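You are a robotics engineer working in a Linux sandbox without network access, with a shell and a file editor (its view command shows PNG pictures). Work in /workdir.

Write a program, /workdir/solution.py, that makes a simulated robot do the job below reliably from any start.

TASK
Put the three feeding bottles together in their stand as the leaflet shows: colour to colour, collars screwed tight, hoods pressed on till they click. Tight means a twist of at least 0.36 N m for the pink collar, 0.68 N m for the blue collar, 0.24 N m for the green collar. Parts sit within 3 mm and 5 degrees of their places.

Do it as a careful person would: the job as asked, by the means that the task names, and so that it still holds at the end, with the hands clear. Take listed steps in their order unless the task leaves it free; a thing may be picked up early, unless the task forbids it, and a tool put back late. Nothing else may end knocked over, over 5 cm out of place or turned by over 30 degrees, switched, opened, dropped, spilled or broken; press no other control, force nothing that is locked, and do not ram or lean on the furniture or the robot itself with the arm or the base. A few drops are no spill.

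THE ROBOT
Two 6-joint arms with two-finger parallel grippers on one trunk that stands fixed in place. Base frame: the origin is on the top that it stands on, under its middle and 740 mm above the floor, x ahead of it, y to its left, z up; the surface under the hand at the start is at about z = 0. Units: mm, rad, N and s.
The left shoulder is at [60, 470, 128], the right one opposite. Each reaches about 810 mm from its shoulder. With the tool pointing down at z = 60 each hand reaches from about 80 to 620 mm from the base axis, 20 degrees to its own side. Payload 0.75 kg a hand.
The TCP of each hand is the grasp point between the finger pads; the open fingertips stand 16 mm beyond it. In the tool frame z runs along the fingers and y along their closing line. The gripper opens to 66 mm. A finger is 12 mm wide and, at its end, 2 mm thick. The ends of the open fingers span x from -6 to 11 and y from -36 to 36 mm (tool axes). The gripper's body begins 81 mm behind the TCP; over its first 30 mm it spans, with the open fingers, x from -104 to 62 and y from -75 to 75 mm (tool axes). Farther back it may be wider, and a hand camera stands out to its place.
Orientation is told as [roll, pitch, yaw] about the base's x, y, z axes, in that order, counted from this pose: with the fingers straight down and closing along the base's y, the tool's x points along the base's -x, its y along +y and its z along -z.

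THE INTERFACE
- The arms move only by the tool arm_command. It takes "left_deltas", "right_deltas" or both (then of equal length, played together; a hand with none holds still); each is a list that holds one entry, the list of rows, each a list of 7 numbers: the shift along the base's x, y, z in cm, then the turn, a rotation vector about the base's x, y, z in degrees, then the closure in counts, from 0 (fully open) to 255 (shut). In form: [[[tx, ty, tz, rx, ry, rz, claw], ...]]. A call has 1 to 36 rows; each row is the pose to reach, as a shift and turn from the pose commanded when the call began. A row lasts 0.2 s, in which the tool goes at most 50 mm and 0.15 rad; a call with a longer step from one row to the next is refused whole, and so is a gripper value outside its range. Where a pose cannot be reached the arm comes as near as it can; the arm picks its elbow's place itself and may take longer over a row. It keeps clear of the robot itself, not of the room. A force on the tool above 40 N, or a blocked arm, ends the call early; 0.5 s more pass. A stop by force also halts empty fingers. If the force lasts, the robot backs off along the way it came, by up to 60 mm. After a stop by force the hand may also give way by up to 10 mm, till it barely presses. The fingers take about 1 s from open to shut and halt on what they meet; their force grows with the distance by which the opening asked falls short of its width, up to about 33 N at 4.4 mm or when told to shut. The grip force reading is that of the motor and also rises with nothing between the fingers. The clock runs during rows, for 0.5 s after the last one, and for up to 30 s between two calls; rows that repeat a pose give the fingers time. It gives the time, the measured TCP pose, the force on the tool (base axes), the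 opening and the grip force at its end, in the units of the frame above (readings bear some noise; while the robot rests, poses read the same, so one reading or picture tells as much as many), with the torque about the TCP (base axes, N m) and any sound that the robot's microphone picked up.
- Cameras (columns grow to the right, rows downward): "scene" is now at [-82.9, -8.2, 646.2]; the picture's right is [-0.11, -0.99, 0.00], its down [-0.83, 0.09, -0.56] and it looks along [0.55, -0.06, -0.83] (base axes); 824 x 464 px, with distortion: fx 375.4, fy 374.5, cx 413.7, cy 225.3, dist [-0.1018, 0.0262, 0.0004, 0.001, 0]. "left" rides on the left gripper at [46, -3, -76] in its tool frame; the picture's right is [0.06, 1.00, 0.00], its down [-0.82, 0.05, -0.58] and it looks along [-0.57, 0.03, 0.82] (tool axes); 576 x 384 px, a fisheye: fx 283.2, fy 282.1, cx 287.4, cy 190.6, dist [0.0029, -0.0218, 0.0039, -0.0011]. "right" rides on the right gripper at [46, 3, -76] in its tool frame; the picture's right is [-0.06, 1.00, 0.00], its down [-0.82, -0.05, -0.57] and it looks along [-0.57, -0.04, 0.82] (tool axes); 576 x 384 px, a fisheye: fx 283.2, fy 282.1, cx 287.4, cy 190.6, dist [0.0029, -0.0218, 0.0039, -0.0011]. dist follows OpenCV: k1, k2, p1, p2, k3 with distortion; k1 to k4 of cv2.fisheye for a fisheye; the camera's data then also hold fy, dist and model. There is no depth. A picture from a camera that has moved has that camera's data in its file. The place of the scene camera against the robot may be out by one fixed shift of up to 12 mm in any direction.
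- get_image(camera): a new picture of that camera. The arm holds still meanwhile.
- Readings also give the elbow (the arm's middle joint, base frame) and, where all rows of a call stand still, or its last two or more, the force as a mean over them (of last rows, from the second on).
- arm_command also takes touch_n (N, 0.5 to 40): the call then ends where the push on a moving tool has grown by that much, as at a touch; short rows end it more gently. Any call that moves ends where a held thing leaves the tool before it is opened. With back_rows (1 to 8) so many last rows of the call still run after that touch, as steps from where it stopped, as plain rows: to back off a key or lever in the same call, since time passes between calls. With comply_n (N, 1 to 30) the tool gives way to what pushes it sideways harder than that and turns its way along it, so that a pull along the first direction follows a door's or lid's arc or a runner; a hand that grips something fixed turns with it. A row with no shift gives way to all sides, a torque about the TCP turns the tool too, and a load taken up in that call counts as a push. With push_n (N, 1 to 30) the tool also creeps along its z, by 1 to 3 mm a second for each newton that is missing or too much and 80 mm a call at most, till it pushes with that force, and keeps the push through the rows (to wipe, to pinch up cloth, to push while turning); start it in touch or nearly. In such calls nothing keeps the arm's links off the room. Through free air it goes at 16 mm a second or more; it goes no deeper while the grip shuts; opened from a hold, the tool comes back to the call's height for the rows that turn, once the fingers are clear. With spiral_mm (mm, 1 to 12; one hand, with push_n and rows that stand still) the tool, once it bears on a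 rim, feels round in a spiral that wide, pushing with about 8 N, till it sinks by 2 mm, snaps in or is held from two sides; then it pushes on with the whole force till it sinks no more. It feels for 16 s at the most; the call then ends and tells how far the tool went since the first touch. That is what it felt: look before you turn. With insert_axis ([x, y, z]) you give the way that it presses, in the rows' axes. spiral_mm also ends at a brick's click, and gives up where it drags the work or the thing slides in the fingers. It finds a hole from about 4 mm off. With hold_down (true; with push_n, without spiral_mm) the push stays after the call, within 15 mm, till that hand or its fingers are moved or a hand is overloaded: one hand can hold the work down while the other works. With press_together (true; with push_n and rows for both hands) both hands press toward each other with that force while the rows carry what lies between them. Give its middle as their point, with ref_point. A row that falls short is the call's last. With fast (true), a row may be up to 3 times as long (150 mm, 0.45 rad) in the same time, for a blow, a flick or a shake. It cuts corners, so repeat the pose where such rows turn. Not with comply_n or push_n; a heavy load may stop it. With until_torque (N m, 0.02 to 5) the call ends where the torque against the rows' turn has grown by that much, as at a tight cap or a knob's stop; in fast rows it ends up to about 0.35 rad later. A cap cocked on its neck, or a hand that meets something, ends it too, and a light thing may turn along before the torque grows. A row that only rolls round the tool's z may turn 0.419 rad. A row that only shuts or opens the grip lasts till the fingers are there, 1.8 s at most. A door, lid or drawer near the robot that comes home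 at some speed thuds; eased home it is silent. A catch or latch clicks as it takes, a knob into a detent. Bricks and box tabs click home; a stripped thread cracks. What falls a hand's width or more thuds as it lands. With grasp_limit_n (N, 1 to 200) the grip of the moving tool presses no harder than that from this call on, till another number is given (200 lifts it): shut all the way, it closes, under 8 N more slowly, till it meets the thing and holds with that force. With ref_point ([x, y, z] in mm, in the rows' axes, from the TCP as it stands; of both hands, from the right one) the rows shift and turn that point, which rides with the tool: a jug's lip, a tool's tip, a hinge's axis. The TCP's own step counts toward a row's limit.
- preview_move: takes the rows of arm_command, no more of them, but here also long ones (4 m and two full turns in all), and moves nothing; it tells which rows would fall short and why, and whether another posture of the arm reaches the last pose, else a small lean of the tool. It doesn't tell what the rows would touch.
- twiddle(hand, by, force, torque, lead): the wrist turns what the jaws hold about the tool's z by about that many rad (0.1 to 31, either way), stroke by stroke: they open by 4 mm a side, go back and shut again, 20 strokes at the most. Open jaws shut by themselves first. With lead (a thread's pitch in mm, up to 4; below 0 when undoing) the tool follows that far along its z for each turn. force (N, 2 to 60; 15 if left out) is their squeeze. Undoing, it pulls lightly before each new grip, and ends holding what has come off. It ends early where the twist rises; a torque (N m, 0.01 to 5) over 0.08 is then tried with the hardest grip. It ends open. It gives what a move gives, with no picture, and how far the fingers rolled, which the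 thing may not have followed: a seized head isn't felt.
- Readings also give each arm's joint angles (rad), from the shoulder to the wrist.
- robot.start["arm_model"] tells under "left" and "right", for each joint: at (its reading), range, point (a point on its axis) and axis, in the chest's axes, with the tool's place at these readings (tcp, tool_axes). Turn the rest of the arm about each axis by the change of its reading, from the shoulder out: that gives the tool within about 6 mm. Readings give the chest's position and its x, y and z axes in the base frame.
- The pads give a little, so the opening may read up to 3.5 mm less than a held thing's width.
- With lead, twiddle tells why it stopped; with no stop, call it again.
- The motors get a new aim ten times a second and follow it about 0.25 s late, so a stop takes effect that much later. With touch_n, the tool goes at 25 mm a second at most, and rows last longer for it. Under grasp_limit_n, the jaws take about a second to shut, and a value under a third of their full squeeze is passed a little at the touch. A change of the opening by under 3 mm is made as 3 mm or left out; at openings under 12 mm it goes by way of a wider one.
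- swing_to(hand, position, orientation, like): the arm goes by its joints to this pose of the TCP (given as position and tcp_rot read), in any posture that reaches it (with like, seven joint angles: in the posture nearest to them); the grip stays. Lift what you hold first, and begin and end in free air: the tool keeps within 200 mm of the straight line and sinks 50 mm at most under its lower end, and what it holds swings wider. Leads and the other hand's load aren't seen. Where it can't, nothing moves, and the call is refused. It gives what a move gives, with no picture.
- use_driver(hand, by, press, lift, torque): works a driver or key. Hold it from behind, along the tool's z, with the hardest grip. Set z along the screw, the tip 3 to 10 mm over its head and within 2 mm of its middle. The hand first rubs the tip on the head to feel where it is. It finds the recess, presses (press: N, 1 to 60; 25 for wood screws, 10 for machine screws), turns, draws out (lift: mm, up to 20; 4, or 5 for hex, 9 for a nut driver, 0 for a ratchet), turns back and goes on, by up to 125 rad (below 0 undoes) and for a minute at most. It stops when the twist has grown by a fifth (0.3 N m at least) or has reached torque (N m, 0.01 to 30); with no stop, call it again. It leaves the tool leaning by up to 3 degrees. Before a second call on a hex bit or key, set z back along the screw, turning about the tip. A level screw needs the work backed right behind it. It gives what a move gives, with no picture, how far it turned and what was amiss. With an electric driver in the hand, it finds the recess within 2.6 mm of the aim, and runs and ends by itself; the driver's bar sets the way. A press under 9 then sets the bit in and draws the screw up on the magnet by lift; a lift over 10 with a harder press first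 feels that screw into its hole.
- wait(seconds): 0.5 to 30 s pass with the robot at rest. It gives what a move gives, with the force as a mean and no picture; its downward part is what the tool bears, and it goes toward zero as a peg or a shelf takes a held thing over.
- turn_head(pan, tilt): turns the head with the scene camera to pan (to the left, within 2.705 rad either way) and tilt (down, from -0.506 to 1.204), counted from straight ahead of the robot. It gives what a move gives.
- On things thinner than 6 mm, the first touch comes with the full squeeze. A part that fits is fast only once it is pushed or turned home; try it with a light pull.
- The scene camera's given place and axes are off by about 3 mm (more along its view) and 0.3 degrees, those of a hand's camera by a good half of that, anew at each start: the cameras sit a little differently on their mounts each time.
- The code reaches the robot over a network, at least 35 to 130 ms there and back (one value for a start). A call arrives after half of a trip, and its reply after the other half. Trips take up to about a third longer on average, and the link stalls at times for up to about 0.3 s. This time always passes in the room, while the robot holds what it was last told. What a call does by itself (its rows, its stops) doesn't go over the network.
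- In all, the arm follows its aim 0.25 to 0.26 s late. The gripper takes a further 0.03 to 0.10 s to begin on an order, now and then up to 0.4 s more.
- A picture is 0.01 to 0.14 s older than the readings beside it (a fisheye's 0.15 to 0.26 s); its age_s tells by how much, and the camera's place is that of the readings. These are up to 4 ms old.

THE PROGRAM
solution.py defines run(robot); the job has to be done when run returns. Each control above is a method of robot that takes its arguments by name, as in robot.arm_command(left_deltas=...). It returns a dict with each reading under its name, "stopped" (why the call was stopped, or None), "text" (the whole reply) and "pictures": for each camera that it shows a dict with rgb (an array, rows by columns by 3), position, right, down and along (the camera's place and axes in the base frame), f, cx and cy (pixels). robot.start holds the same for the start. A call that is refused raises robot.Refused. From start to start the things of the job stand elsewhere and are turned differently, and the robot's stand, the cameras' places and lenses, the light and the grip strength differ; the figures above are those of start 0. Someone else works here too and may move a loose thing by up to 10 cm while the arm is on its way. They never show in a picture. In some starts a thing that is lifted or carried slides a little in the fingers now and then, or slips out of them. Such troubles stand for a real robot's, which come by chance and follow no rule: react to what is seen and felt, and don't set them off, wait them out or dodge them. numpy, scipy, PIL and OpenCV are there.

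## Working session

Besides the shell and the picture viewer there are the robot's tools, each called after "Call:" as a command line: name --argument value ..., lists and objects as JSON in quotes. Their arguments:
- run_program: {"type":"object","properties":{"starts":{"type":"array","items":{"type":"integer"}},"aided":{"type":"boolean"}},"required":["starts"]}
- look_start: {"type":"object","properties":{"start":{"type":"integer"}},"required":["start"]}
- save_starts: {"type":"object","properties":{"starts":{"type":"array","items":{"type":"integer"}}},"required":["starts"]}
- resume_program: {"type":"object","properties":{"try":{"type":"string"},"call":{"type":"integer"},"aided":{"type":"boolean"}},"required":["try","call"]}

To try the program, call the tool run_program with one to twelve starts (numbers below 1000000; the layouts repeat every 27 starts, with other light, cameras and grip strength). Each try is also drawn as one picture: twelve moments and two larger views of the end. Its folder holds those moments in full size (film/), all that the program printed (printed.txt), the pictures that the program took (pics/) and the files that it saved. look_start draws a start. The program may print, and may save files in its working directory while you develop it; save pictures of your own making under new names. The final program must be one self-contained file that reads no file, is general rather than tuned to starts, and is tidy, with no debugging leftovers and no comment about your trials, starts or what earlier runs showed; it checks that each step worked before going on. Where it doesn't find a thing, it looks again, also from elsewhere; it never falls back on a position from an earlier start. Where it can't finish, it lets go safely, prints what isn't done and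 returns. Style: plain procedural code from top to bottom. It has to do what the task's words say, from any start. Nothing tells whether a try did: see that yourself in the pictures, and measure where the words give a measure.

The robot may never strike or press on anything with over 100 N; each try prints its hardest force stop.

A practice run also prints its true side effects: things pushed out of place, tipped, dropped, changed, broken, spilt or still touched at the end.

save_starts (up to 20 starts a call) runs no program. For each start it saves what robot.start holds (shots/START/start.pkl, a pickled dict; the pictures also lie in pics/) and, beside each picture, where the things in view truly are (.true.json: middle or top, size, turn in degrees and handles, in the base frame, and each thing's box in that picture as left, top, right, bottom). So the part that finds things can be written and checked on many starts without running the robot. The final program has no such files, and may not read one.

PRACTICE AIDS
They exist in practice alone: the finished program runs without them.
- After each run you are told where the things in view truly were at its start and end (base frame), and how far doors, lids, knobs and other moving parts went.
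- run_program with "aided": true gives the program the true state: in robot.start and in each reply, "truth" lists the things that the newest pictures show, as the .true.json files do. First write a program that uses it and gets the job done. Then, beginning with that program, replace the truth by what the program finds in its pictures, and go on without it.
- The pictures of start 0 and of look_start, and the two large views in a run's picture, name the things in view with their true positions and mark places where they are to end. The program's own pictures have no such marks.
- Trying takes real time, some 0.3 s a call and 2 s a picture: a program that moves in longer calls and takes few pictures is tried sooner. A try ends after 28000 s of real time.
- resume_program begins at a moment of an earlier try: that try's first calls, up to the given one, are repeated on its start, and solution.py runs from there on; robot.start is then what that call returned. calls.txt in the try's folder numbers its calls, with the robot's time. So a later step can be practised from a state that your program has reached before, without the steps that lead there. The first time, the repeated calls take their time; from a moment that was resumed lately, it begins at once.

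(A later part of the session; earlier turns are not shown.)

Call:
run_program --starts '[12,0,2,4,5,9,13,14,15,19,23,26]' --aided true

```text
start 12: the program crashed; ended at 0 s after 0 calls; force stops 0; side effects: none; picture: runs/017_start12/film.png
truly, at the start (base frame, mm): bottle stand middle [467.0, -20.0, 24.0], turned 90.0 degrees; pink feeding bottle middle [412.0, 270.0, 71.0], turned 90.0 degrees; latex teat middle [602.0, -260.0, 31.0], turned 90.0 degrees; blue feeding bottle middle [459.0, -322.0, 71.0], turned -14.0 degrees; latex teat middle [353.0, -148.0, 31.0], turned -114.0 degrees; green feeding bottle middle [425.0, -233.0, 71.0], turned 117.0 degrees; latex teat middle [545.0, 208.0, 31.0], turned 37.0 degrees; pink collar middle [622.0, 21.0, 20.0], turned -108.0 degrees; pink hood middle [559.0, -327.0, 32.0], turned -10.0 degrees; blue collar middle [638.0, 298.0, 20.0], turned 123.0 degrees; blue hood middle [490.0, 288.0, 32.0], turned 69.0 degrees; green collar middle [633.0, -84.0, 20.0], turned 28.0 degrees; green hood middle [360.0, 109.0, 32.0], turned 77.0 degrees; bottle leaflet middle [203.0, 2.0, 133.0], turned 91.0 degrees; bottle mat middle [502.0, -20.0, 4.0], turned 90.0 degrees; orange t-shirt middle [313.0, 508.0, 32.0], its own corners (two of the hem, then the upper outer ends) [[317.0, 429.0, 1.0], [309.0, 501.0, 1.0], [411.0, 557.0, 1.0], [236.0, 453.0, 1.0]], the middle of its top edge [336.0, 592.0, 5.0], 20% lying open
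truly, at the end (base frame, mm): bottle stand middle [467.0, -20.0, 24.0], turned 90.0 degrees; pink feeding bottle middle [412.0, 270.0, 71.0], turned 90.0 degrees; latex teat middle [602.0, -260.0, 31.0], turned 90.0 degrees; blue feeding bottle middle [459.0, -322.0, 71.0], turned -14.0 degrees; latex teat middle [353.0, -148.0, 31.0], turned -114.0 degrees; green feeding bottle middle [425.0, -233.0, 71.0], turned 117.0 degrees; latex teat middle [545.0, 208.0, 31.0], turned 37.0 degrees; pink collar middle [622.0, 21.0, 20.0], turned -108.0 degrees; pink hood middle [559.0, -327.0, 32.0], turned -10.0 degrees; blue collar middle [638.0, 298.0, 20.0], turned 123.0 degrees; blue hood middle [490.0, 288.0, 32.0], turned 69.0 degrees; green collar middle [633.0, -84.0, 20.0], turned 28.0 degrees; green hood middle [360.0, 109.0, 32.0], turned 77.0 degrees; bottle leaflet middle [203.0, 2.0, 133.0], turned 91.0 degrees; bottle mat middle [502.0, -20.0, 4.0], turned 90.0 degrees; orange t-shirt middle [313.0, 508.0, 32.0], its own corners (two of the hem, then the upper outer ends) [[317.0, 429.0, 1.0], [309.0, 501.0, 1.0], [411.0, 557.0, 1.0], [236.0, 453.0, 1.0]], the middle of its top edge [336.0, 592.0, 5.0], 20% lying open
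Traceback (most recent call last):
  File "solution.py", line 2, in <module>
    from t6 import *
  File "/workdir/t6.py", line 1, in <module>
    exec(open('src/p1_geom.py').read()); exec(open('src/p2_motion.py').read())
         ~~~~^^^^^^^^^^^^^^^^^^
FileNotFoundError: [Errno 2] No such file or directory: 'src/p1_geom.py'

start 0: the program crashed; ended at 0 s after 0 calls; force stops 0; side effects: none; picture: runs/017_start0/film.png
truly, at the start (base frame, mm): bottle stand middle [467.0, -20.0, 24.0], turned 90.0 degrees; pink feeding bottle middle [398.0, 300.0, 71.0], turned 147.0 degrees; latex teat middle [522.0, -268.0, 31.0], turned 8.0 degrees; blue feeding bottle middle [378.0, -466.0, 27.0], turned 174.0 degrees; latex teat middle [666.0, -169.0, 27.0], turned -10.0 degrees; green feeding bottle middle [442.0, -228.0, 71.0], turned -77.0 degrees; latex teat middle [665.0, -15.0, 27.0], turned 117.0 degrees; pink collar middle [461.0, 182.0, 20.0], turned -168.0 degrees; pink hood middle [613.0, -355.0, 32.0], turned 48.0 degrees; blue collar middle [629.0, 285.0, 20.0], turned 0.0 degrees; blue hood middle [492.0, 346.0, 29.0], turned 138.0 degrees; green collar middle [359.0, -78.0, 20.0], turned 104.0 degrees; green hood middle [373.0, 184.0, 32.0], turned 49.0 degrees; bottle leaflet middle [198.0, -30.0, 133.0], turned 93.0 degrees; bottle mat middle [502.0, -20.0, 4.0], turned 90.0 degrees; orange t-shirt middle [313.0, 508.0, 32.0], its own corners (two of the hem, then the upper outer ends) [[317.0, 429.0, 1.0], [309.0, 501.0, 1.0], [411.0, 557.0, 1.0], [236.0, 453.0, 1.0]], the middle of its top edge [336.0, 592.0, 5.0], 20% lying open
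truly, at the end (base frame, mm): bottle stand middle [467.0, -20.0, 24.0], turned 90.0 degrees; pink feeding bottle middle [398.0, 300.0, 71.0], turned 147.0 degrees; latex teat middle [522.0, -268.0, 31.0], turned 8.0 degrees; blue feeding bottle middle [378.0, -466.0, 27.0], turned 174.0 degrees; latex teat middle [666.0, -169.0, 27.0], turned -10.0 degrees; green feeding bottle middle [442.0, -228.0, 71.0], turned -77.0 degrees; latex teat middle [665.0, -15.0, 27.0], turned 117.0 degrees; pink collar middle [461.0, 182.0, 20.0], turned -168.0 degrees; pink hood middle [613.0, -355.0, 32.0], turned 48.0 degrees; blue collar middle [629.0, 285.0, 20.0], turned 0.0 degrees; blue hood middle [492.0, 346.0, 29.0], turned 138.0 degrees; green collar middle [359.0, -78.0, 20.0], turned 104.0 degrees; green hood middle [373.0, 184.0, 32.0], turned 49.0 degrees; bottle leaflet middle [198.0, -30.0, 133.0], turned 93.0 degrees; bottle mat middle [502.0, -20.0, 4.0], turned 90.0 degrees; orange t-shirt middle [313.0, 508.0, 32.0], its own corners (two of the hem, then the upper outer ends) [[317.0, 429.0, 1.0], [309.0, 501.0, 1.0], [411.0, 557.0, 1.0], [236.0, 453.0, 1.0]], the middle of its top edge [336.0, 592.0, 5.0], 20% lying open
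Traceback (most recent call last):
  File "solution.py", line 2, in <module>
    from t6 import *
  File "/workdir/t6.py", line 1, in <module>
    exec(open('src/p1_geom.py').read()); exec(open('src/p2_motion.py').read())
         ~~~~^^^^^^^^^^^^^^^^^^
FileNotFoundError: [Errno 2] No such file or directory: 'src/p1_geom.py'

start 2: the program crashed; ended at 0 s after 0 calls; force stops 0; side effects: none; picture: runs/017_start2/film.png
truly, at the start (base frame, mm): bottle stand middle [467.0, -20.0, 24.0], turned 90.0 degrees; pink feeding bottle middle [410.0, 426.0, 27.0], turned -7.0 degrees; latex teat middle [339.0, -292.0, 27.0], turned -146.0 degrees; blue feeding bottle middle [519.0, -469.0, 27.0], turned -1.0 degrees; latex teat middle [666.0, -71.0, 27.0], turned 53.0 degrees; green feeding bottle middle [468.0, -196.0, 71.0], turned -4.0 degrees; latex teat middle [356.0, 87.0, 31.0], turned 85.0 degrees; pink collar middle [365.0, -5.0, 20.0], turned 76.0 degrees; pink hood middle [515.0, -286.0, 32.0], turned 93.0 degrees; blue collar middle [623.0, 316.0, 20.0], turned 52.0 degrees; blue hood middle [509.0, 297.0, 32.0], turned 128.0 degrees; green collar middle [559.0, -208.0, 20.0], turned -82.0 degrees; green hood middle [452.0, 198.0, 32.0], turned 97.0 degrees; bottle leaflet middle [201.0, 72.0, 133.0], turned 92.0 degrees; bottle mat middle [502.0, -20.0, 4.0], turned 90.0 degrees; orange t-shirt middle [313.0, 508.0, 32.0], its own corners (two of the hem, then the upper outer ends) [[317.0, 429.0, 1.0], [309.0, 501.0, 1.0], [411.0, 557.0, 1.0], [236.0, 453.0, 1.0]], the middle of its top edge [336.0, 592.0, 5.0], 20% lying open
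truly, at the end (base frame, mm): bottle stand middle [467.0, -20.0, 24.0], turned 90.0 degrees; pink feeding bottle middle [410.0, 426.0, 27.0], turned -7.0 degrees; latex teat middle [339.0, -292.0, 27.0], turned -146.0 degrees; blue feeding bottle middle [519.0, -469.0, 27.0], turned -1.0 degrees; latex teat middle [666.0, -71.0, 27.0], turned 53.0 degrees; green feeding bottle middle [468.0, -196.0, 71.0], turned -4.0 degrees; latex teat middle [356.0, 87.0, 31.0], turned 85.0 degrees; pink collar middle [365.0, -5.0, 20.0], turned 76.0 degrees; pink hood middle [515.0, -286.0, 32.0], turned 93.0 degrees; blue collar middle [623.0, 316.0, 20.0], turned 52.0 degrees; blue hood middle [509.0, 297.0, 32.0], turned 128.0 degrees; green collar middle [559.0, -208.0, 20.0], turned -82.0 degrees; green hood middle [452.0, 198.0, 32.0], turned 97.0 degrees; bottle leaflet middle [201.0, 72.0, 133.0], turned 92.0 degrees; bottle mat middle [502.0, -20.0, 4.0], turned 90.0 degrees; orange t-shirt middle [313.0, 508.0, 32.0], its own corners (two of the hem, then the upper outer ends) [[317.0, 429.0, 1.0], [309.0, 501.0, 1.0], [411.0, 557.0, 1.0], [236.0, 453.0, 1.0]], the middle of its top edge [336.0, 592.0, 5.0], 20% lying open
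Traceback (most recent call last):
  File "solution.py", line 2, in <module>
    from t6 import *
  File "/workdir/t6.py", line 1, in <module>
    exec(open('src/p1_geom.py').read()); exec(open('src/p2_motion.py').read())
         ~~~~^^^^^^^^^^^^^^^^^^
FileNotFoundError: [Errno 2] No such file or directory: 'src/p1_geom.py'

start 4: the program crashed; ended at 0 s after 0 calls; force stops 0; side effects: none; picture: runs/017_start4/film.png
truly, at the start (base frame, mm): bottle stand middle [467.0, -120.0, 24.0], turned 90.0 degrees; pink feeding bottle middle [444.0, 156.0, 71.0], turned -129.0 degrees; latex teat middle [602.0, -360.0, 31.0], turned 90.0 degrees; blue feeding bottle middle [377.0, -463.0, 71.0], turned -136.0 degrees; latex teat middle [571.0, -233.0, 31.0], turned -63.0 degrees; green feeding bottle middle [618.0, -111.0, 71.0], turned 127.0 degrees; latex teat middle [670.0, -190.0, 26.0], turned -66.0 degrees; pink collar middle [606.0, 24.0, 20.0], turned 5.0 degrees; pink hood middle [494.0, -418.0, 32.0], turned -124.0 degrees; blue collar middle [659.0, 175.0, 18.0], turned -71.0 degrees; blue hood middle [543.0, 228.0, 32.0], turned -2.0 degrees; green collar middle [359.0, -222.0, 20.0], turned 66.0 degrees; green hood middle [367.0, -43.0, 32.0], turned 100.0 degrees; bottle leaflet middle [194.0, -102.0, 133.0], turned 92.0 degrees; bottle mat middle [502.0, -120.0, 4.0], turned 90.0 degrees; orange t-shirt middle [313.0, 408.0, 32.0], its own corners (two of the hem, then the upper outer ends) [[317.0, 329.0, 1.0], [309.0, 401.0, 1.0], [411.0, 457.0, 1.0], [236.0, 353.0, 1.0]], the middle of its top edge [336.0, 492.0, 5.0], 20% lying open
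truly, at the end (base frame, mm): bottle stand middle [467.0, -120.0, 24.0], turned 90.0 degrees; pink feeding bottle middle [444.0, 156.0, 71.0], turned -129.0 degrees; latex teat middle [602.0, -360.0, 31.0], turned 90.0 degrees; blue feeding bottle middle [377.0, -463.0, 71.0], turned -136.0 degrees; latex teat middle [571.0, -233.0, 31.0], turned -63.0 degrees; green feeding bottle middle [618.0, -111.0, 71.0], turned 127.0 degrees; latex teat middle [670.0, -190.0, 26.0], turned -66.0 degrees; pink collar middle [606.0, 24.0, 20.0], turned 5.0 degrees; pink hood middle [494.0, -418.0, 32.0], turned -124.0 degrees; blue collar middle [659.0, 175.0, 18.0], turned -71.0 degrees; blue hood middle [543.0, 228.0, 32.0], turned -2.0 degrees; green collar middle [359.0, -222.0, 20.0], turned 66.0 degrees; green hood middle [367.0, -43.0, 32.0], turned 100.0 degrees; bottle leaflet middle [194.0, -102.0, 133.0], turned 92.0 degrees; bottle mat middle [502.0, -120.0, 4.0], turned 90.0 degrees; orange t-shirt middle [313.0, 408.0, 32.0], its own corners (two of the hem, then the upper outer ends) [[317.0, 329.0, 1.0], [309.0, 401.0, 1.0], [411.0, 457.0, 1.0], [236.0, 353.0, 1.0]], the middle of its top edge [336.0, 492.0, 5.0], 20% lying open
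Traceback (most recent call last):
  File "solution.py", line 2, in <module>
    from t6 import *
  File "/workdir/t6.py", line 1, in <module>
    exec(open('src/p1_geom.py').read()); exec(open('src/p2_motion.py').read())
         ~~~~^^^^^^^^^^^^^^^^^^
FileNotFoundError: [Errno 2] No such file or directory: 'src/p1_geom.py'

start 5: the program crashed; ended at 0 s after 0 calls; force stops 0; side effects: none; picture: runs/017_start5/film.png
truly, at the start (base frame, mm): bottle stand middle [477.0, -137.0, 24.0], turned -20.0 degrees; pink feeding bottle middle [448.0, 296.0, 63.0], turned -70.0 degrees; latex teat middle [602.0, -360.0, 31.0], turned 90.0 degrees; blue feeding bottle middle [506.0, -388.0, 71.0], turned -79.0 degrees; latex teat middle [578.0, -268.0, 31.0], turned 19.0 degrees; green feeding bottle middle [362.0, -285.0, 71.0], turned 139.0 degrees; latex teat middle [576.0, -4.0, 31.0], turned 128.0 degrees; pink collar middle [669.0, -102.0, 16.0], turned -128.0 degrees; pink hood middle [566.0, -530.0, 24.0], turned -11.0 degrees; blue collar middle [397.0, 124.0, 20.0], turned -127.0 degrees; blue hood middle [507.0, 170.0, 32.0], turned 90.0 degrees; green collar middle [668.0, -217.0, 17.0], turned -99.0 degrees; green hood middle [363.0, 35.0, 32.0], turned 52.0 degrees; bottle leaflet middle [201.0, -130.0, 133.0], turned 89.0 degrees; bottle mat middle [502.0, -120.0, 4.0], turned 90.0 degrees; orange t-shirt middle [313.0, 408.0, 32.0], its own corners (two of the hem, then the upper outer ends) [[317.0, 329.0, 1.0], [309.0, 401.0, 1.0], [411.0, 457.0, 1.0], [236.0, 353.0, 1.0]], the middle of its top edge [336.0, 492.0, 5.0], 20% lying open
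truly, at the end (base frame, mm): bottle stand middle [477.0, -137.0, 24.0], turned -20.0 degrees; pink feeding bottle middle [448.0, 296.0, 63.0], turned -70.0 degrees; latex teat middle [602.0, -360.0, 31.0], turned 90.0 degrees; blue feeding bottle middle [506.0, -388.0, 71.0], turned -79.0 degrees; latex teat middle [578.0, -268.0, 31.0], turned 19.0 degrees; green feeding bottle middle [362.0, -285.0, 71.0], turned 139.0 degrees; latex teat middle [576.0, -4.0, 31.0], turned 128.0 degrees; pink collar middle [669.0, -102.0, 16.0], turned -128.0 degrees; pink hood middle [566.0, -530.0, 24.0], turned -11.0 degrees; blue collar middle [397.0, 124.0, 20.0], turned -127.0 degrees; blue hood middle [507.0, 170.0, 32.0], turned 90.0 degrees; green collar middle [668.0, -217.0, 17.0], turned -99.0 degrees; green hood middle [363.0, 35.0, 32.0], turned 52.0 degrees; bottle leaflet middle [201.0, -130.0, 133.0], turned 89.0 degrees; bottle mat middle [502.0, -120.0, 4.0], turned 90.0 degrees; orange t-shirt middle [313.0, 408.0, 32.0], its own corners (two of the hem, then the upper outer ends) [[317.0, 329.0, 1.0], [309.0, 401.0, 1.0], [411.0, 457.0, 1.0], [236.0, 353.0, 1.0]], the middle of its top edge [336.0, 492.0, 5.0], 20% lying open
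Traceback (most recent call last):
  File "solution.py", line 2, in <module>
    from t6 import *
  File "/workdir/t6.py", line 1, in <module>
    exec(open('src/p1_geom.py').read()); exec(open('src/p2_motion.py').read())
         ~~~~^^^^^^^^^^^^^^^^^^
FileNotFoundError: [Errno 2] No such file or directory: 'src/p1_geom.py'

start 9: the program crashed; ended at 0 s after 0 calls; force stops 0; side effects: none; picture: runs/017_start9/film.png
truly, at the start (base frame, mm): bottle stand middle [475.0, -24.0, 24.0], turned 90.0 degrees; pink feeding bottle middle [420.0, 426.0, 27.0], turned 175.0 degrees; latex teat middle [610.0, -264.0, 31.0], turned 90.0 degrees; blue feeding bottle middle [436.0, -279.0, 71.0], turned 172.0 degrees; latex teat middle [414.0, -195.0, 31.0], turned 137.0 degrees; green feeding bottle middle [657.0, 8.0, 71.0], turned 121.0 degrees; latex teat middle [385.0, 64.0, 31.0], turned -47.0 degrees; pink collar middle [478.0, 168.0, 20.0], turned 145.0 degrees; pink hood middle [431.0, -395.0, 29.0], turned -143.0 degrees; blue collar middle [641.0, 273.0, 20.0], turned -1.0 degrees; blue hood middle [489.0, 271.0, 32.0], turned 98.0 degrees; green collar middle [682.0, -80.0, 16.0], turned -89.0 degrees; green hood middle [362.0, 169.0, 32.0], turned -178.0 degrees; bottle leaflet middle [197.0, -69.0, 133.0], turned 88.0 degrees; bottle mat middle [510.0, -24.0, 4.0], turned 90.0 degrees; orange t-shirt middle [313.0, 508.0, 32.0], its own corners (two of the hem, then the upper outer ends) [[317.0, 429.0, 1.0], [309.0, 501.0, 1.0], [411.0, 557.0, 1.0], [236.0, 453.0, 1.0]], the middle of its top edge [336.0, 592.0, 5.0], 20% lying open
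truly, at the end (base frame, mm): bottle stand middle [475.0, -24.0, 24.0], turned 90.0 degrees; pink feeding bottle middle [420.0, 426.0, 27.0], turned 175.0 degrees; latex teat middle [610.0, -264.0, 31.0], turned 90.0 degrees; blue feeding bottle middle [436.0, -279.0, 71.0], turned 172.0 degrees; latex teat middle [414.0, -195.0, 31.0], turned 137.0 degrees; green feeding bottle middle [657.0, 8.0, 71.0], turned 121.0 degrees; latex teat middle [385.0, 64.0, 31.0], turned -47.0 degrees; pink collar middle [478.0, 168.0, 20.0], turned 145.0 degrees; pink hood middle [431.0, -395.0, 29.0], turned -143.0 degrees; blue collar middle [641.0, 273.0, 20.0], turned -1.0 degrees; blue hood middle [489.0, 271.0, 32.0], turned 98.0 degrees; green collar middle [682.0, -80.0, 16.0], turned -89.0 degrees; green hood middle [362.0, 169.0, 32.0], turned -178.0 degrees; bottle leaflet middle [197.0, -69.0, 133.0], turned 88.0 degrees; bottle mat middle [510.0, -24.0, 4.0], turned 90.0 degrees; orange t-shirt middle [313.0, 508.0, 32.0], its own corners (two of the hem, then the upper outer ends) [[317.0, 429.0, 1.0], [309.0, 501.0, 1.0], [411.0, 557.0, 1.0], [236.0, 453.0, 1.0]], the middle of its top edge [336.0, 592.0, 5.0], 20% lying open
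Traceback (most recent call last):
  File "solution.py", line 2, in <module>
    from t6 import *
  File "/workdir/t6.py", line 1, in <module>
    exec(open('src/p1_geom.py').read()); exec(open('src/p2_motion.py').read())
         ~~~~^^^^^^^^^^^^^^^^^^
FileNotFoundError: [Errno 2] No such file or directory: 'src/p1_geom.py'

start 13: the program crashed; ended at 0 s after 0 calls; force stops 0; side effects: none; picture: runs/017_start13/film.png
truly, at the start (base frame, mm): bottle stand middle [467.0, -70.0, 24.0], turned 90.0 degrees; pink feeding bottle middle [403.0, 389.0, 27.0], turned 5.0 degrees; latex teat middle [602.0, -310.0, 31.0], turned 90.0 degrees; blue feeding bottle middle [366.0, -360.0, 71.0], turned -69.0 degrees; latex teat middle [353.0, -91.0, 31.0], turned 153.0 degrees; green feeding bottle middle [646.0, -167.0, 71.0], turned 155.0 degrees; latex teat middle [675.0, 155.0, 23.0], turned 17.0 degrees; pink collar middle [619.0, 0.0, 20.0], turned -66.0 degrees; pink hood middle [459.0, -416.0, 32.0], turned -15.0 degrees; blue collar middle [592.0, 283.0, 19.0], turned -104.0 degrees; blue hood middle [440.0, 206.0, 32.0], turned 30.0 degrees; green collar middle [665.0, -83.0, 17.0], turned 91.0 degrees; green hood middle [373.0, 86.0, 32.0], turned -105.0 degrees; bottle leaflet middle [209.0, -145.0, 133.0], turned 91.0 degrees; bottle mat middle [502.0, -70.0, 4.0], turned 90.0 degrees; orange t-shirt middle [313.0, 459.0, 31.0], its own corners (two of the hem, then the upper outer ends) [[317.0, 379.0, 1.0], [310.0, 451.0, 1.0], [410.0, 508.0, 1.0], [236.0, 403.0, 1.0]], the middle of its top edge [336.0, 542.0, 5.0], 20% lying open
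truly, at the end (base frame, mm): bottle stand middle [467.0, -70.0, 24.0], turned 90.0 degrees; pink feeding bottle middle [403.0, 389.0, 27.0], turned 5.0 degrees; latex teat middle [602.0, -310.0, 31.0], turned 90.0 degrees; blue feeding bottle middle [366.0, -360.0, 71.0], turned -69.0 degrees; latex teat middle [353.0, -91.0, 31.0], turned 153.0 degrees; green feeding bottle middle [646.0, -167.0, 71.0], turned 155.0 degrees; latex teat middle [675.0, 155.0, 23.0], turned 17.0 degrees; pink collar middle [619.0, 0.0, 20.0], turned -66.0 degrees; pink hood middle [459.0, -416.0, 32.0], turned -15.0 degrees; blue collar middle [592.0, 283.0, 19.0], turned -104.0 degrees; blue hood middle [440.0, 206.0, 32.0], turned 30.0 degrees; green collar middle [665.0, -83.0, 17.0], turned 91.0 degrees; green hood middle [373.0, 86.0, 32.0], turned -105.0 degrees; bottle leaflet middle [209.0, -145.0, 133.0], turned 91.0 degrees; bottle mat middle [502.0, -70.0, 4.0], turned 90.0 degrees; orange t-shirt middle [313.0, 459.0, 31.0], its own corners (two of the hem, then the upper outer ends) [[317.0, 379.0, 1.0], [310.0, 451.0, 1.0], [410.0, 508.0, 1.0], [236.0, 403.0, 1.0]], the middle of its top edge [336.0, 542.0, 5.0], 20% lying open
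Traceback (most recent call last):
  File "solution.py", line 2, in <module>
    from t6 import *
  File "/workdir/t6.py", line 1, in <module>
    exec(open('src/p1_geom.py').read()); exec(open('src/p2_motion.py').read())
         ~~~~^^^^^^^^^^^^^^^^^^
FileNotFoundError: [Errno 2] No such file or directory: 'src/p1_geom.py'

start 14: the program crashed; ended at 0 s after 0 calls; force stops 0; side effects: none; picture: runs/017_start14/film.png
truly, at the start (base frame, mm): bottle stand middle [445.0, 33.0, 24.0], turned 97.0 degrees; pink feeding bottle middle [402.0, 290.0, 71.0], turned -6.0 degrees; latex teat middle [602.0, -260.0, 31.0], turned 90.0 degrees; blue feeding bottle middle [574.0, -367.0, 71.0], turned -165.0 degrees; latex teat middle [678.0, -177.0, 23.0], turned -55.0 degrees; green feeding bottle middle [369.0, -201.0, 71.0], turned 160.0 degrees; latex teat middle [553.0, 205.0, 31.0], turned 52.0 degrees; pink collar middle [621.0, -26.0, 20.0], turned 130.0 degrees; pink hood middle [462.0, -416.0, 24.0], turned -86.0 degrees; blue collar middle [607.0, 339.0, 18.0], turned 166.0 degrees; blue hood middle [489.0, 310.0, 32.0], turned -159.0 degrees; green collar middle [459.0, -233.0, 20.0], turned 155.0 degrees; green hood middle [646.0, 191.0, 32.0], turned 7.0 degrees; bottle leaflet middle [205.0, 91.0, 133.0], turned 98.0 degrees; bottle mat middle [502.0, -20.0, 4.0], turned 90.0 degrees; orange t-shirt middle [313.0, 508.0, 32.0], its own corners (two of the hem, then the upper outer ends) [[317.0, 429.0, 1.0], [309.0, 501.0, 1.0], [411.0, 557.0, 1.0], [236.0, 453.0, 1.0]], the middle of its top edge [336.0, 592.0, 5.0], 20% lying open
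truly, at the end (base frame, mm): bottle stand middle [445.0, 33.0, 24.0], turned 97.0 degrees; pink feeding bottle middle [402.0, 290.0, 71.0], turned -6.0 degrees; latex teat middle [602.0, -260.0, 31.0], turned 90.0 degrees; blue feeding bottle middle [574.0, -367.0, 71.0], turned -165.0 degrees; latex teat middle [678.0, -177.0, 23.0], turned -55.0 degrees; green feeding bottle middle [369.0, -201.0, 71.0], turned 160.0 degrees; latex teat middle [553.0, 205.0, 31.0], turned 52.0 degrees; pink collar middle [621.0, -26.0, 20.0], turned 130.0 degrees; pink hood middle [462.0, -416.0, 24.0], turned -86.0 degrees; blue collar middle [607.0, 339.0, 18.0], turned 166.0 degrees; blue hood middle [489.0, 310.0, 32.0], turned -159.0 degrees; green collar middle [459.0, -233.0, 20.0], turned 155.0 degrees; green hood middle [646.0, 191.0, 32.0], turned 7.0 degrees; bottle leaflet middle [205.0, 91.0, 133.0], turned 98.0 degrees; bottle mat middle [502.0, -20.0, 4.0], turned 90.0 degrees; orange t-shirt middle [313.0, 508.0, 32.0], its own corners (two of the hem, then the upper outer ends) [[317.0, 429.0, 1.0], [309.0, 501.0, 1.0], [411.0, 557.0, 1.0], [236.0, 453.0, 1.0]], the middle of its top edge [336.0, 592.0, 5.0], 20% lying open
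Traceback (most recent call last):
  File "solution.py", line 2, in <module>
    from t6 import *
  File "/workdir/t6.py", line 1, in <module>
    exec(open('src/p1_geom.py').read()); exec(open('src/p2_motion.py').read())
         ~~~~^^^^^^^^^^^^^^^^^^
FileNotFoundError: [Errno 2] No such file or directory: 'src/p1_geom.py'

start 15: the program crashed; ended at 0 s after 0 calls; force stops 0; side effects: none; picture: runs/017_start15/film.png
truly, at the start (base frame, mm): bottle stand middle [472.0, -122.0, 24.0], turned 90.0 degrees; pink feeding bottle middle [409.0, 214.0, 71.0], turned -64.0 degrees; latex teat middle [609.0, -361.0, 31.0], turned 90.0 degrees; blue feeding bottle middle [397.0, -466.0, 71.0], turned 138.0 degrees; latex teat middle [652.0, -162.0, 31.0], turned -131.0 degrees; green feeding bottle middle [453.0, -306.0, 71.0], turned 79.0 degrees; latex teat middle [578.0, 37.0, 31.0], turned -154.0 degrees; pink collar middle [488.0, 97.0, 20.0], turned -109.0 degrees; pink hood middle [513.0, -483.0, 30.0], turned 171.0 degrees; blue collar middle [653.0, 184.0, 20.0], turned -78.0 degrees; blue hood middle [526.0, 248.0, 29.0], turned -78.0 degrees; green collar middle [655.0, -45.0, 20.0], turned 76.0 degrees; green hood middle [364.0, -172.0, 32.0], turned -60.0 degrees; bottle leaflet middle [199.0, -120.0, 133.0], turned 95.0 degrees; bottle mat middle [507.0, -122.0, 4.0], turned 90.0 degrees; orange t-shirt middle [313.0, 408.0, 32.0], its own corners (two of the hem, then the upper outer ends) [[317.0, 329.0, 1.0], [309.0, 401.0, 1.0], [411.0, 457.0, 1.0], [236.0, 353.0, 1.0]], the middle of its top edge [336.0, 492.0, 5.0], 20% lying open
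truly, at the end (base frame, mm): bottle stand middle [472.0, -122.0, 24.0], turned 90.0 degrees; pink feeding bottle middle [409.0, 214.0, 71.0], turned -64.0 degrees; latex teat middle [609.0, -361.0, 31.0], turned 90.0 degrees; blue feeding bottle middle [397.0, -466.0, 71.0], turned 138.0 degrees; latex teat middle [652.0, -162.0, 31.0], turned -131.0 degrees; green feeding bottle middle [453.0, -306.0, 71.0], turned 79.0 degrees; latex teat middle [578.0, 37.0, 31.0], turned -154.0 degrees; pink collar middle [488.0, 97.0, 20.0], turned -109.0 degrees; pink hood middle [513.0, -483.0, 30.0], turned 171.0 degrees; blue collar middle [653.0, 184.0, 20.0], turned -78.0 degrees; blue hood middle [526.0, 248.0, 29.0], turned -78.0 degrees; green collar middle [655.0, -45.0, 20.0], turned 76.0 degrees; green hood middle [364.0, -172.0, 32.0], turned -60.0 degrees; bottle leaflet middle [199.0, -120.0, 133.0], turned 95.0 degrees; bottle mat middle [507.0, -122.0, 4.0], turned 90.0 degrees; orange t-shirt middle [313.0, 408.0, 32.0], its own corners (two of the hem, then the upper outer ends) [[317.0, 329.0, 1.0], [309.0, 401.0, 1.0], [411.0, 457.0, 1.0], [236.0, 353.0, 1.0]], the middle of its top edge [336.0, 492.0, 5.0], 20% lying open
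Traceback (most recent call last):
  File "solution.py", line 2, in <module>
    from t6 import *
  File "/workdir/t6.py", line 1, in <module>
    exec(open('src/p1_geom.py').read()); exec(open('src/p2_motion.py').read())
         ~~~~^^^^^^^^^^^^^^^^^^
FileNotFoundError: [Errno 2] No such file or directory: 'src/p1_geom.py'

start 19: the program crashed; ended at 0 s after 0 calls; force stops 0; side effects: none; picture: runs/017_start19/film.png
truly, at the start (base frame, mm): bottle stand middle [467.0, -20.0, 24.0], turned 90.0 degrees; pink feeding bottle middle [502.0, 440.0, 27.0], turned -176.0 degrees; latex teat middle [602.0, -260.0, 31.0], turned 90.0 degrees; blue feeding bottle middle [426.0, -437.0, 63.0], turned -14.0 degrees; latex teat middle [366.0, -120.0, 31.0], turned 73.0 degrees; green feeding bottle middle [355.0, 61.0, 71.0], turned 20.0 degrees; latex teat middle [582.0, 207.0, 31.0], turned 48.0 degrees; pink collar middle [650.0, -4.0, 20.0], turned -47.0 degrees; pink hood middle [464.0, -286.0, 32.0], turned 177.0 degrees; blue collar middle [595.0, 334.0, 19.0], turned 112.0 degrees; blue hood middle [490.0, 268.0, 32.0], turned 120.0 degrees; green collar middle [507.0, -215.0, 20.0], turned 90.0 degrees; green hood middle [355.0, 175.0, 32.0], turned -87.0 degrees; bottle leaflet middle [195.0, 35.0, 133.0], turned 86.0 degrees; bottle mat middle [502.0, -20.0, 4.0], turned 90.0 degrees; orange t-shirt middle [313.0, 508.0, 32.0], its own corners (two of the hem, then the upper outer ends) [[317.0, 429.0, 1.0], [309.0, 501.0, 1.0], [411.0, 557.0, 1.0], [236.0, 453.0, 1.0]], the middle of its top edge [336.0, 592.0, 5.0], 20% lying open
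truly, at the end (base frame, mm): bottle stand middle [467.0, -20.0, 24.0], turned 90.0 degrees; pink feeding bottle middle [502.0, 440.0, 27.0], turned -176.0 degrees; latex teat middle [602.0, -260.0, 31.0], turned 90.0 degrees; blue feeding bottle middle [426.0, -437.0, 63.0], turned -14.0 degrees; latex teat middle [366.0, -120.0, 31.0], turned 73.0 degrees; green feeding bottle middle [355.0, 61.0, 71.0], turned 20.0 degrees; latex teat middle [582.0, 207.0, 31.0], turned 48.0 degrees; pink collar middle [650.0, -4.0, 20.0], turned -47.0 degrees; pink hood middle [464.0, -286.0, 32.0], turned 177.0 degrees; blue collar middle [595.0, 334.0, 19.0], turned 112.0 degrees; blue hood middle [490.0, 268.0, 32.0], turned 120.0 degrees; green collar middle [507.0, -215.0, 20.0], turned 90.0 degrees; green hood middle [355.0, 175.0, 32.0], turned -87.0 degrees; bottle leaflet middle [195.0, 35.0, 133.0], turned 86.0 degrees; bottle mat middle [502.0, -20.0, 4.0], turned 90.0 degrees; orange t-shirt middle [313.0, 508.0, 32.0], its own corners (two of the hem, then the upper outer ends) [[317.0, 429.0, 1.0], [309.0, 501.0, 1.0], [411.0, 557.0, 1.0], [236.0, 453.0, 1.0]], the middle of its top edge [336.0, 592.0, 5.0], 20% lying open
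Traceback (most recent call last):
  File "solution.py", line 2, in <module>
    from t6 import *
  File "/workdir/t6.py", line 1, in <module>
    exec(open('src/p1_geom.py').read()); exec(open('src/p2_motion.py').read())
         ~~~~^^^^^^^^^^^^^^^^^^
FileNotFoundError: [Errno 2] No such file or directory: 'src/p1_geom.py'

start 23: the program crashed; ended at 0 s after 0 calls; force stops 0; side effects: none; picture: runs/017_start23/film.png
truly, at the start (base frame, mm): bottle stand middle [432.0, -67.0, 24.0], turned -68.0 degrees; pink feeding bottle middle [412.0, 220.0, 71.0], turned 90.0 degrees; latex teat middle [602.0, -310.0, 31.0], turned 90.0 degrees; blue feeding bottle middle [378.0, -474.0, 63.0], turned -95.0 degrees; latex teat middle [666.0, -245.0, 27.0], turned 61.0 degrees; green feeding bottle middle [429.0, -297.0, 71.0], turned -4.0 degrees; latex teat middle [670.0, -19.0, 26.0], turned -176.0 degrees; pink collar middle [507.0, 125.0, 20.0], turned 90.0 degrees; pink hood middle [516.0, -428.0, 31.0], turned 166.0 degrees; blue collar middle [569.0, 256.0, 20.0], turned 118.0 degrees; blue hood middle [435.0, 304.0, 28.0], turned -150.0 degrees; green collar middle [523.0, -260.0, 20.0], turned 82.0 degrees; green hood middle [370.0, 124.0, 32.0], turned -64.0 degrees; bottle leaflet middle [203.0, -68.0, 133.0], turned 87.0 degrees; bottle mat middle [502.0, -70.0, 4.0], turned 90.0 degrees; orange t-shirt middle [313.0, 458.0, 32.0], its own corners (two of the hem, then the upper outer ends) [[317.0, 379.0, 1.0], [309.0, 451.0, 1.0], [411.0, 507.0, 1.0], [236.0, 403.0, 1.0]], the middle of its top edge [336.0, 542.0, 5.0], 20% lying open
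truly, at the end (base frame, mm): bottle stand middle [432.0, -67.0, 24.0], turned -68.0 degrees; pink feeding bottle middle [412.0, 220.0, 71.0], turned 90.0 degrees; latex teat middle [602.0, -310.0, 31.0], turned 90.0 degrees; blue feeding bottle middle [378.0, -474.0, 63.0], turned -95.0 degrees; latex teat middle [666.0, -245.0, 27.0], turned 61.0 degrees; green feeding bottle middle [429.0, -297.0, 71.0], turned -4.0 degrees; latex teat middle [670.0, -19.0, 26.0], turned -176.0 degrees; pink collar middle [507.0, 125.0, 20.0], turned 90.0 degrees; pink hood middle [516.0, -428.0, 31.0], turned 166.0 degrees; blue collar middle [569.0, 256.0, 20.0], turned 118.0 degrees; blue hood middle [435.0, 304.0, 28.0], turned -150.0 degrees; green collar middle [523.0, -260.0, 20.0], turned 82.0 degrees; green hood middle [370.0, 124.0, 32.0], turned -64.0 degrees; bottle leaflet middle [203.0, -68.0, 133.0], turned 87.0 degrees; bottle mat middle [502.0, -70.0, 4.0], turned 90.0 degrees; orange t-shirt middle [313.0, 458.0, 32.0], its own corners (two of the hem, then the upper outer ends) [[317.0, 379.0, 1.0], [309.0, 451.0, 1.0], [411.0, 507.0, 1.0], [236.0, 403.0, 1.0]], the middle of its top edge [336.0, 542.0, 5.0], 20% lying open
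Traceback (most recent call last):
  File "solution.py", line 2, in <module>
    from t6 import *
  File "/workdir/t6.py", line 1, in <module>
    exec(open('src/p1_geom.py').read()); exec(open('src/p2_motion.py').read())
         ~~~~^^^^^^^^^^^^^^^^^^
FileNotFoundError: [Errno 2] No such file or directory: 'src/p1_geom.py'

start 26: the program crashed; ended at 0 s after 0 calls; force stops 0; side effects: none; picture: runs/017_start26/film.png
truly, at the start (base frame, mm): bottle stand middle [469.0, -21.0, 24.0], turned 90.0 degrees; pink feeding bottle middle [398.0, 275.0, 71.0], turned 150.0 degrees; latex teat middle [605.0, -260.0, 31.0], turned 90.0 degrees; blue feeding bottle middle [368.0, -341.0, 71.0], turned -120.0 degrees; latex teat middle [671.0, -168.0, 26.0], turned 53.0 degrees; green feeding bottle middle [357.0, -153.0, 71.0], turned -176.0 degrees; latex teat middle [378.0, 182.0, 31.0], turned -70.0 degrees; pink collar middle [619.0, -56.0, 20.0], turned 118.0 degrees; pink hood middle [505.0, -390.0, 29.0], turned 156.0 degrees; blue collar middle [492.0, 231.0, 20.0], turned -114.0 degrees; blue hood middle [500.0, 382.0, 24.0], turned 97.0 degrees; green collar middle [510.0, -215.0, 20.0], turned 90.0 degrees; green hood middle [673.0, 107.0, 29.0], turned 87.0 degrees; bottle leaflet middle [198.0, -35.0, 133.0], turned 90.0 degrees; bottle mat middle [504.0, -20.0, 4.0], turned 90.0 degrees; orange t-shirt middle [313.0, 508.0, 32.0], its own corners (two of the hem, then the upper outer ends) [[317.0, 429.0, 1.0], [309.0, 501.0, 1.0], [411.0, 557.0, 1.0], [236.0, 453.0, 1.0]], the middle of its top edge [336.0, 592.0, 5.0], 20% lying open
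truly, at the end (base frame, mm): bottle stand middle [469.0, -21.0, 24.0], turned 90.0 degrees; pink feeding bottle middle [398.0, 275.0, 71.0], turned 150.0 degrees; latex teat middle [605.0, -260.0, 31.0], turned 90.0 degrees; blue feeding bottle middle [368.0, -341.0, 71.0], turned -120.0 degrees; latex teat middle [671.0, -168.0, 26.0], turned 53.0 degrees; green feeding bottle middle [357.0, -153.0, 71.0], turned -176.0 degrees; latex teat middle [378.0, 182.0, 31.0], turned -70.0 degrees; pink collar middle [619.0, -56.0, 20.0], turned 118.0 degrees; pink hood middle [505.0, -390.0, 29.0], turned 156.0 degrees; blue collar middle [492.0, 231.0, 20.0], turned -114.0 degrees; blue hood middle [500.0, 382.0, 24.0], turned 97.0 degrees; green collar middle [510.0, -215.0, 20.0], turned 90.0 degrees; green hood middle [673.0, 107.0, 29.0], turned 87.0 degrees; bottle leaflet middle [198.0, -35.0, 133.0], turned 90.0 degrees; bottle mat middle [504.0, -20.0, 4.0], turned 90.0 degrees; orange t-shirt middle [313.0, 508.0, 32.0], its own corners (two of the hem, then the upper outer ends) [[317.0, 429.0, 1.0], [309.0, 501.0, 1.0], [411.0, 557.0, 1.0], [236.0, 453.0, 1.0]], the middle of its top edge [336.0, 592.0, 5.0], 20% lying open
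Traceback (most recent call last):
  File "solution.py", line 2, in <module>
    from t6 import *
  File "/workdir/t6.py", line 1, in <module>
    exec(open('src/p1_geom.py').read()); exec(open('src/p2_motion.py').read())
         ~~~~^^^^^^^^^^^^^^^^^^
FileNotFoundError: [Errno 2] No such file or directory: 'src/p1_geom.py'
```

```bash
cd /workdir; cat runs/017_start12/out.txt | sed 's/array//g; s/  */ /g'; grep -h glide runs/017_*/out.txt | sed 's/array//g; s/  */ /g; s/[(),]//g' | head -12; for d in runs/017*; do echo $(stat -c %y $d/log.pkl | cut -c12-19) $(stat -c %w $d/log.pkl | cut -c12-19) $(tail -1 $d/calls.txt); done; df -h . | tail -1; du -sh runs
```

```text
/dev/vda        252G  2.0G   80G   3% /
499M	runscat: runs/017_start12/out.txt: No such file or directory
grep: runs/017_*/out.txt: No such file or directory
stat: cannot statx 'runs/017_start0/log.pkl': No such file or directory
stat: cannot statx 'runs/017_start0/log.pkl': No such file or directory
tail: cannot open 'runs/017_start0/calls.txt' for reading: No such file or directory
stat: cannot statx 'runs/017_start12/log.pkl': No such file or directory
stat: cannot statx 'runs/017_start12/log.pkl': No such file or directory
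tail: cannot open 'runs/017_start12/calls.txt' for reading: No such file or directory
stat: cannot statx 'runs/017_start13/log.pkl': No such file or directory
stat: cannot statx 'runs/017_start13/log.pkl': No such file or directory
tail: cannot open 'runs/017_start13/calls.txt' for reading: No such file or directory
stat: cannot statx 'runs/017_start14/log.pkl': No such file or directory
stat: cannot statx 'runs/017_start14/log.pkl': No such file or directory
tail: cannot open 'runs/017_start14/calls.txt' for reading: No such file or directory
stat: cannot statx 'runs/017_start15/log.pkl': No such file or directory
stat: cannot statx 'runs/017_start15/log.pkl': No such file or directory
tail: cannot open 'runs/017_start15/calls.txt' for reading: No such file or directory
stat: cannot statx 'runs/017_start19/log.pkl': No such file or directory
stat: cannot statx 'runs/017_start19/log.pkl': No such file or directory
tail: cannot open 'runs/017_start19/calls.txt' for reading: No such file or directory
stat: cannot statx 'runs/017_start2/log.pkl': No such file or directory
stat: cannot statx 'runs/017_start2/log.pkl': No such file or directory
tail: cannot open 'runs/017_start2/calls.txt' for reading: No such file or directory
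stat: cannot statx 'runs/017_start23/log.pkl': No such file or directory
stat: cannot statx 'runs/017_start23/log.pkl': No such file or directory
tail: cannot open 'runs/017_start23/calls.txt' for reading: No such file or directory
stat: cannot statx 'runs/017_start26/log.pkl': No such file or directory
stat: cannot statx 'runs/017_start26/log.pkl': No such file or directory
tail: cannot open 'runs/017_start26/calls.txt' for reading: No such file or directory
stat: cannot statx 'runs/017_start4/log.pkl': No such file or directory
stat: cannot statx 'runs/017_start4/log.pkl': No such file or directory
tail: cannot open 'runs/017_start4/calls.txt' for reading: No such file or directory
stat: cannot statx 'runs/017_start5/log.pkl': No such file or directory
stat: cannot statx 'runs/017_start5/log.pkl': No such file or directory
tail: cannot open 'runs/017_start5/calls.txt' for reading: No such file or directory
stat: cannot statx 'runs/017_start9/log.pkl': No such file or directory
stat: cannot statx 'runs/017_start9/log.pkl': No such file or directory
tail: cannot open 'runs/017_start9/calls.txt' for reading: No such file or directory
```

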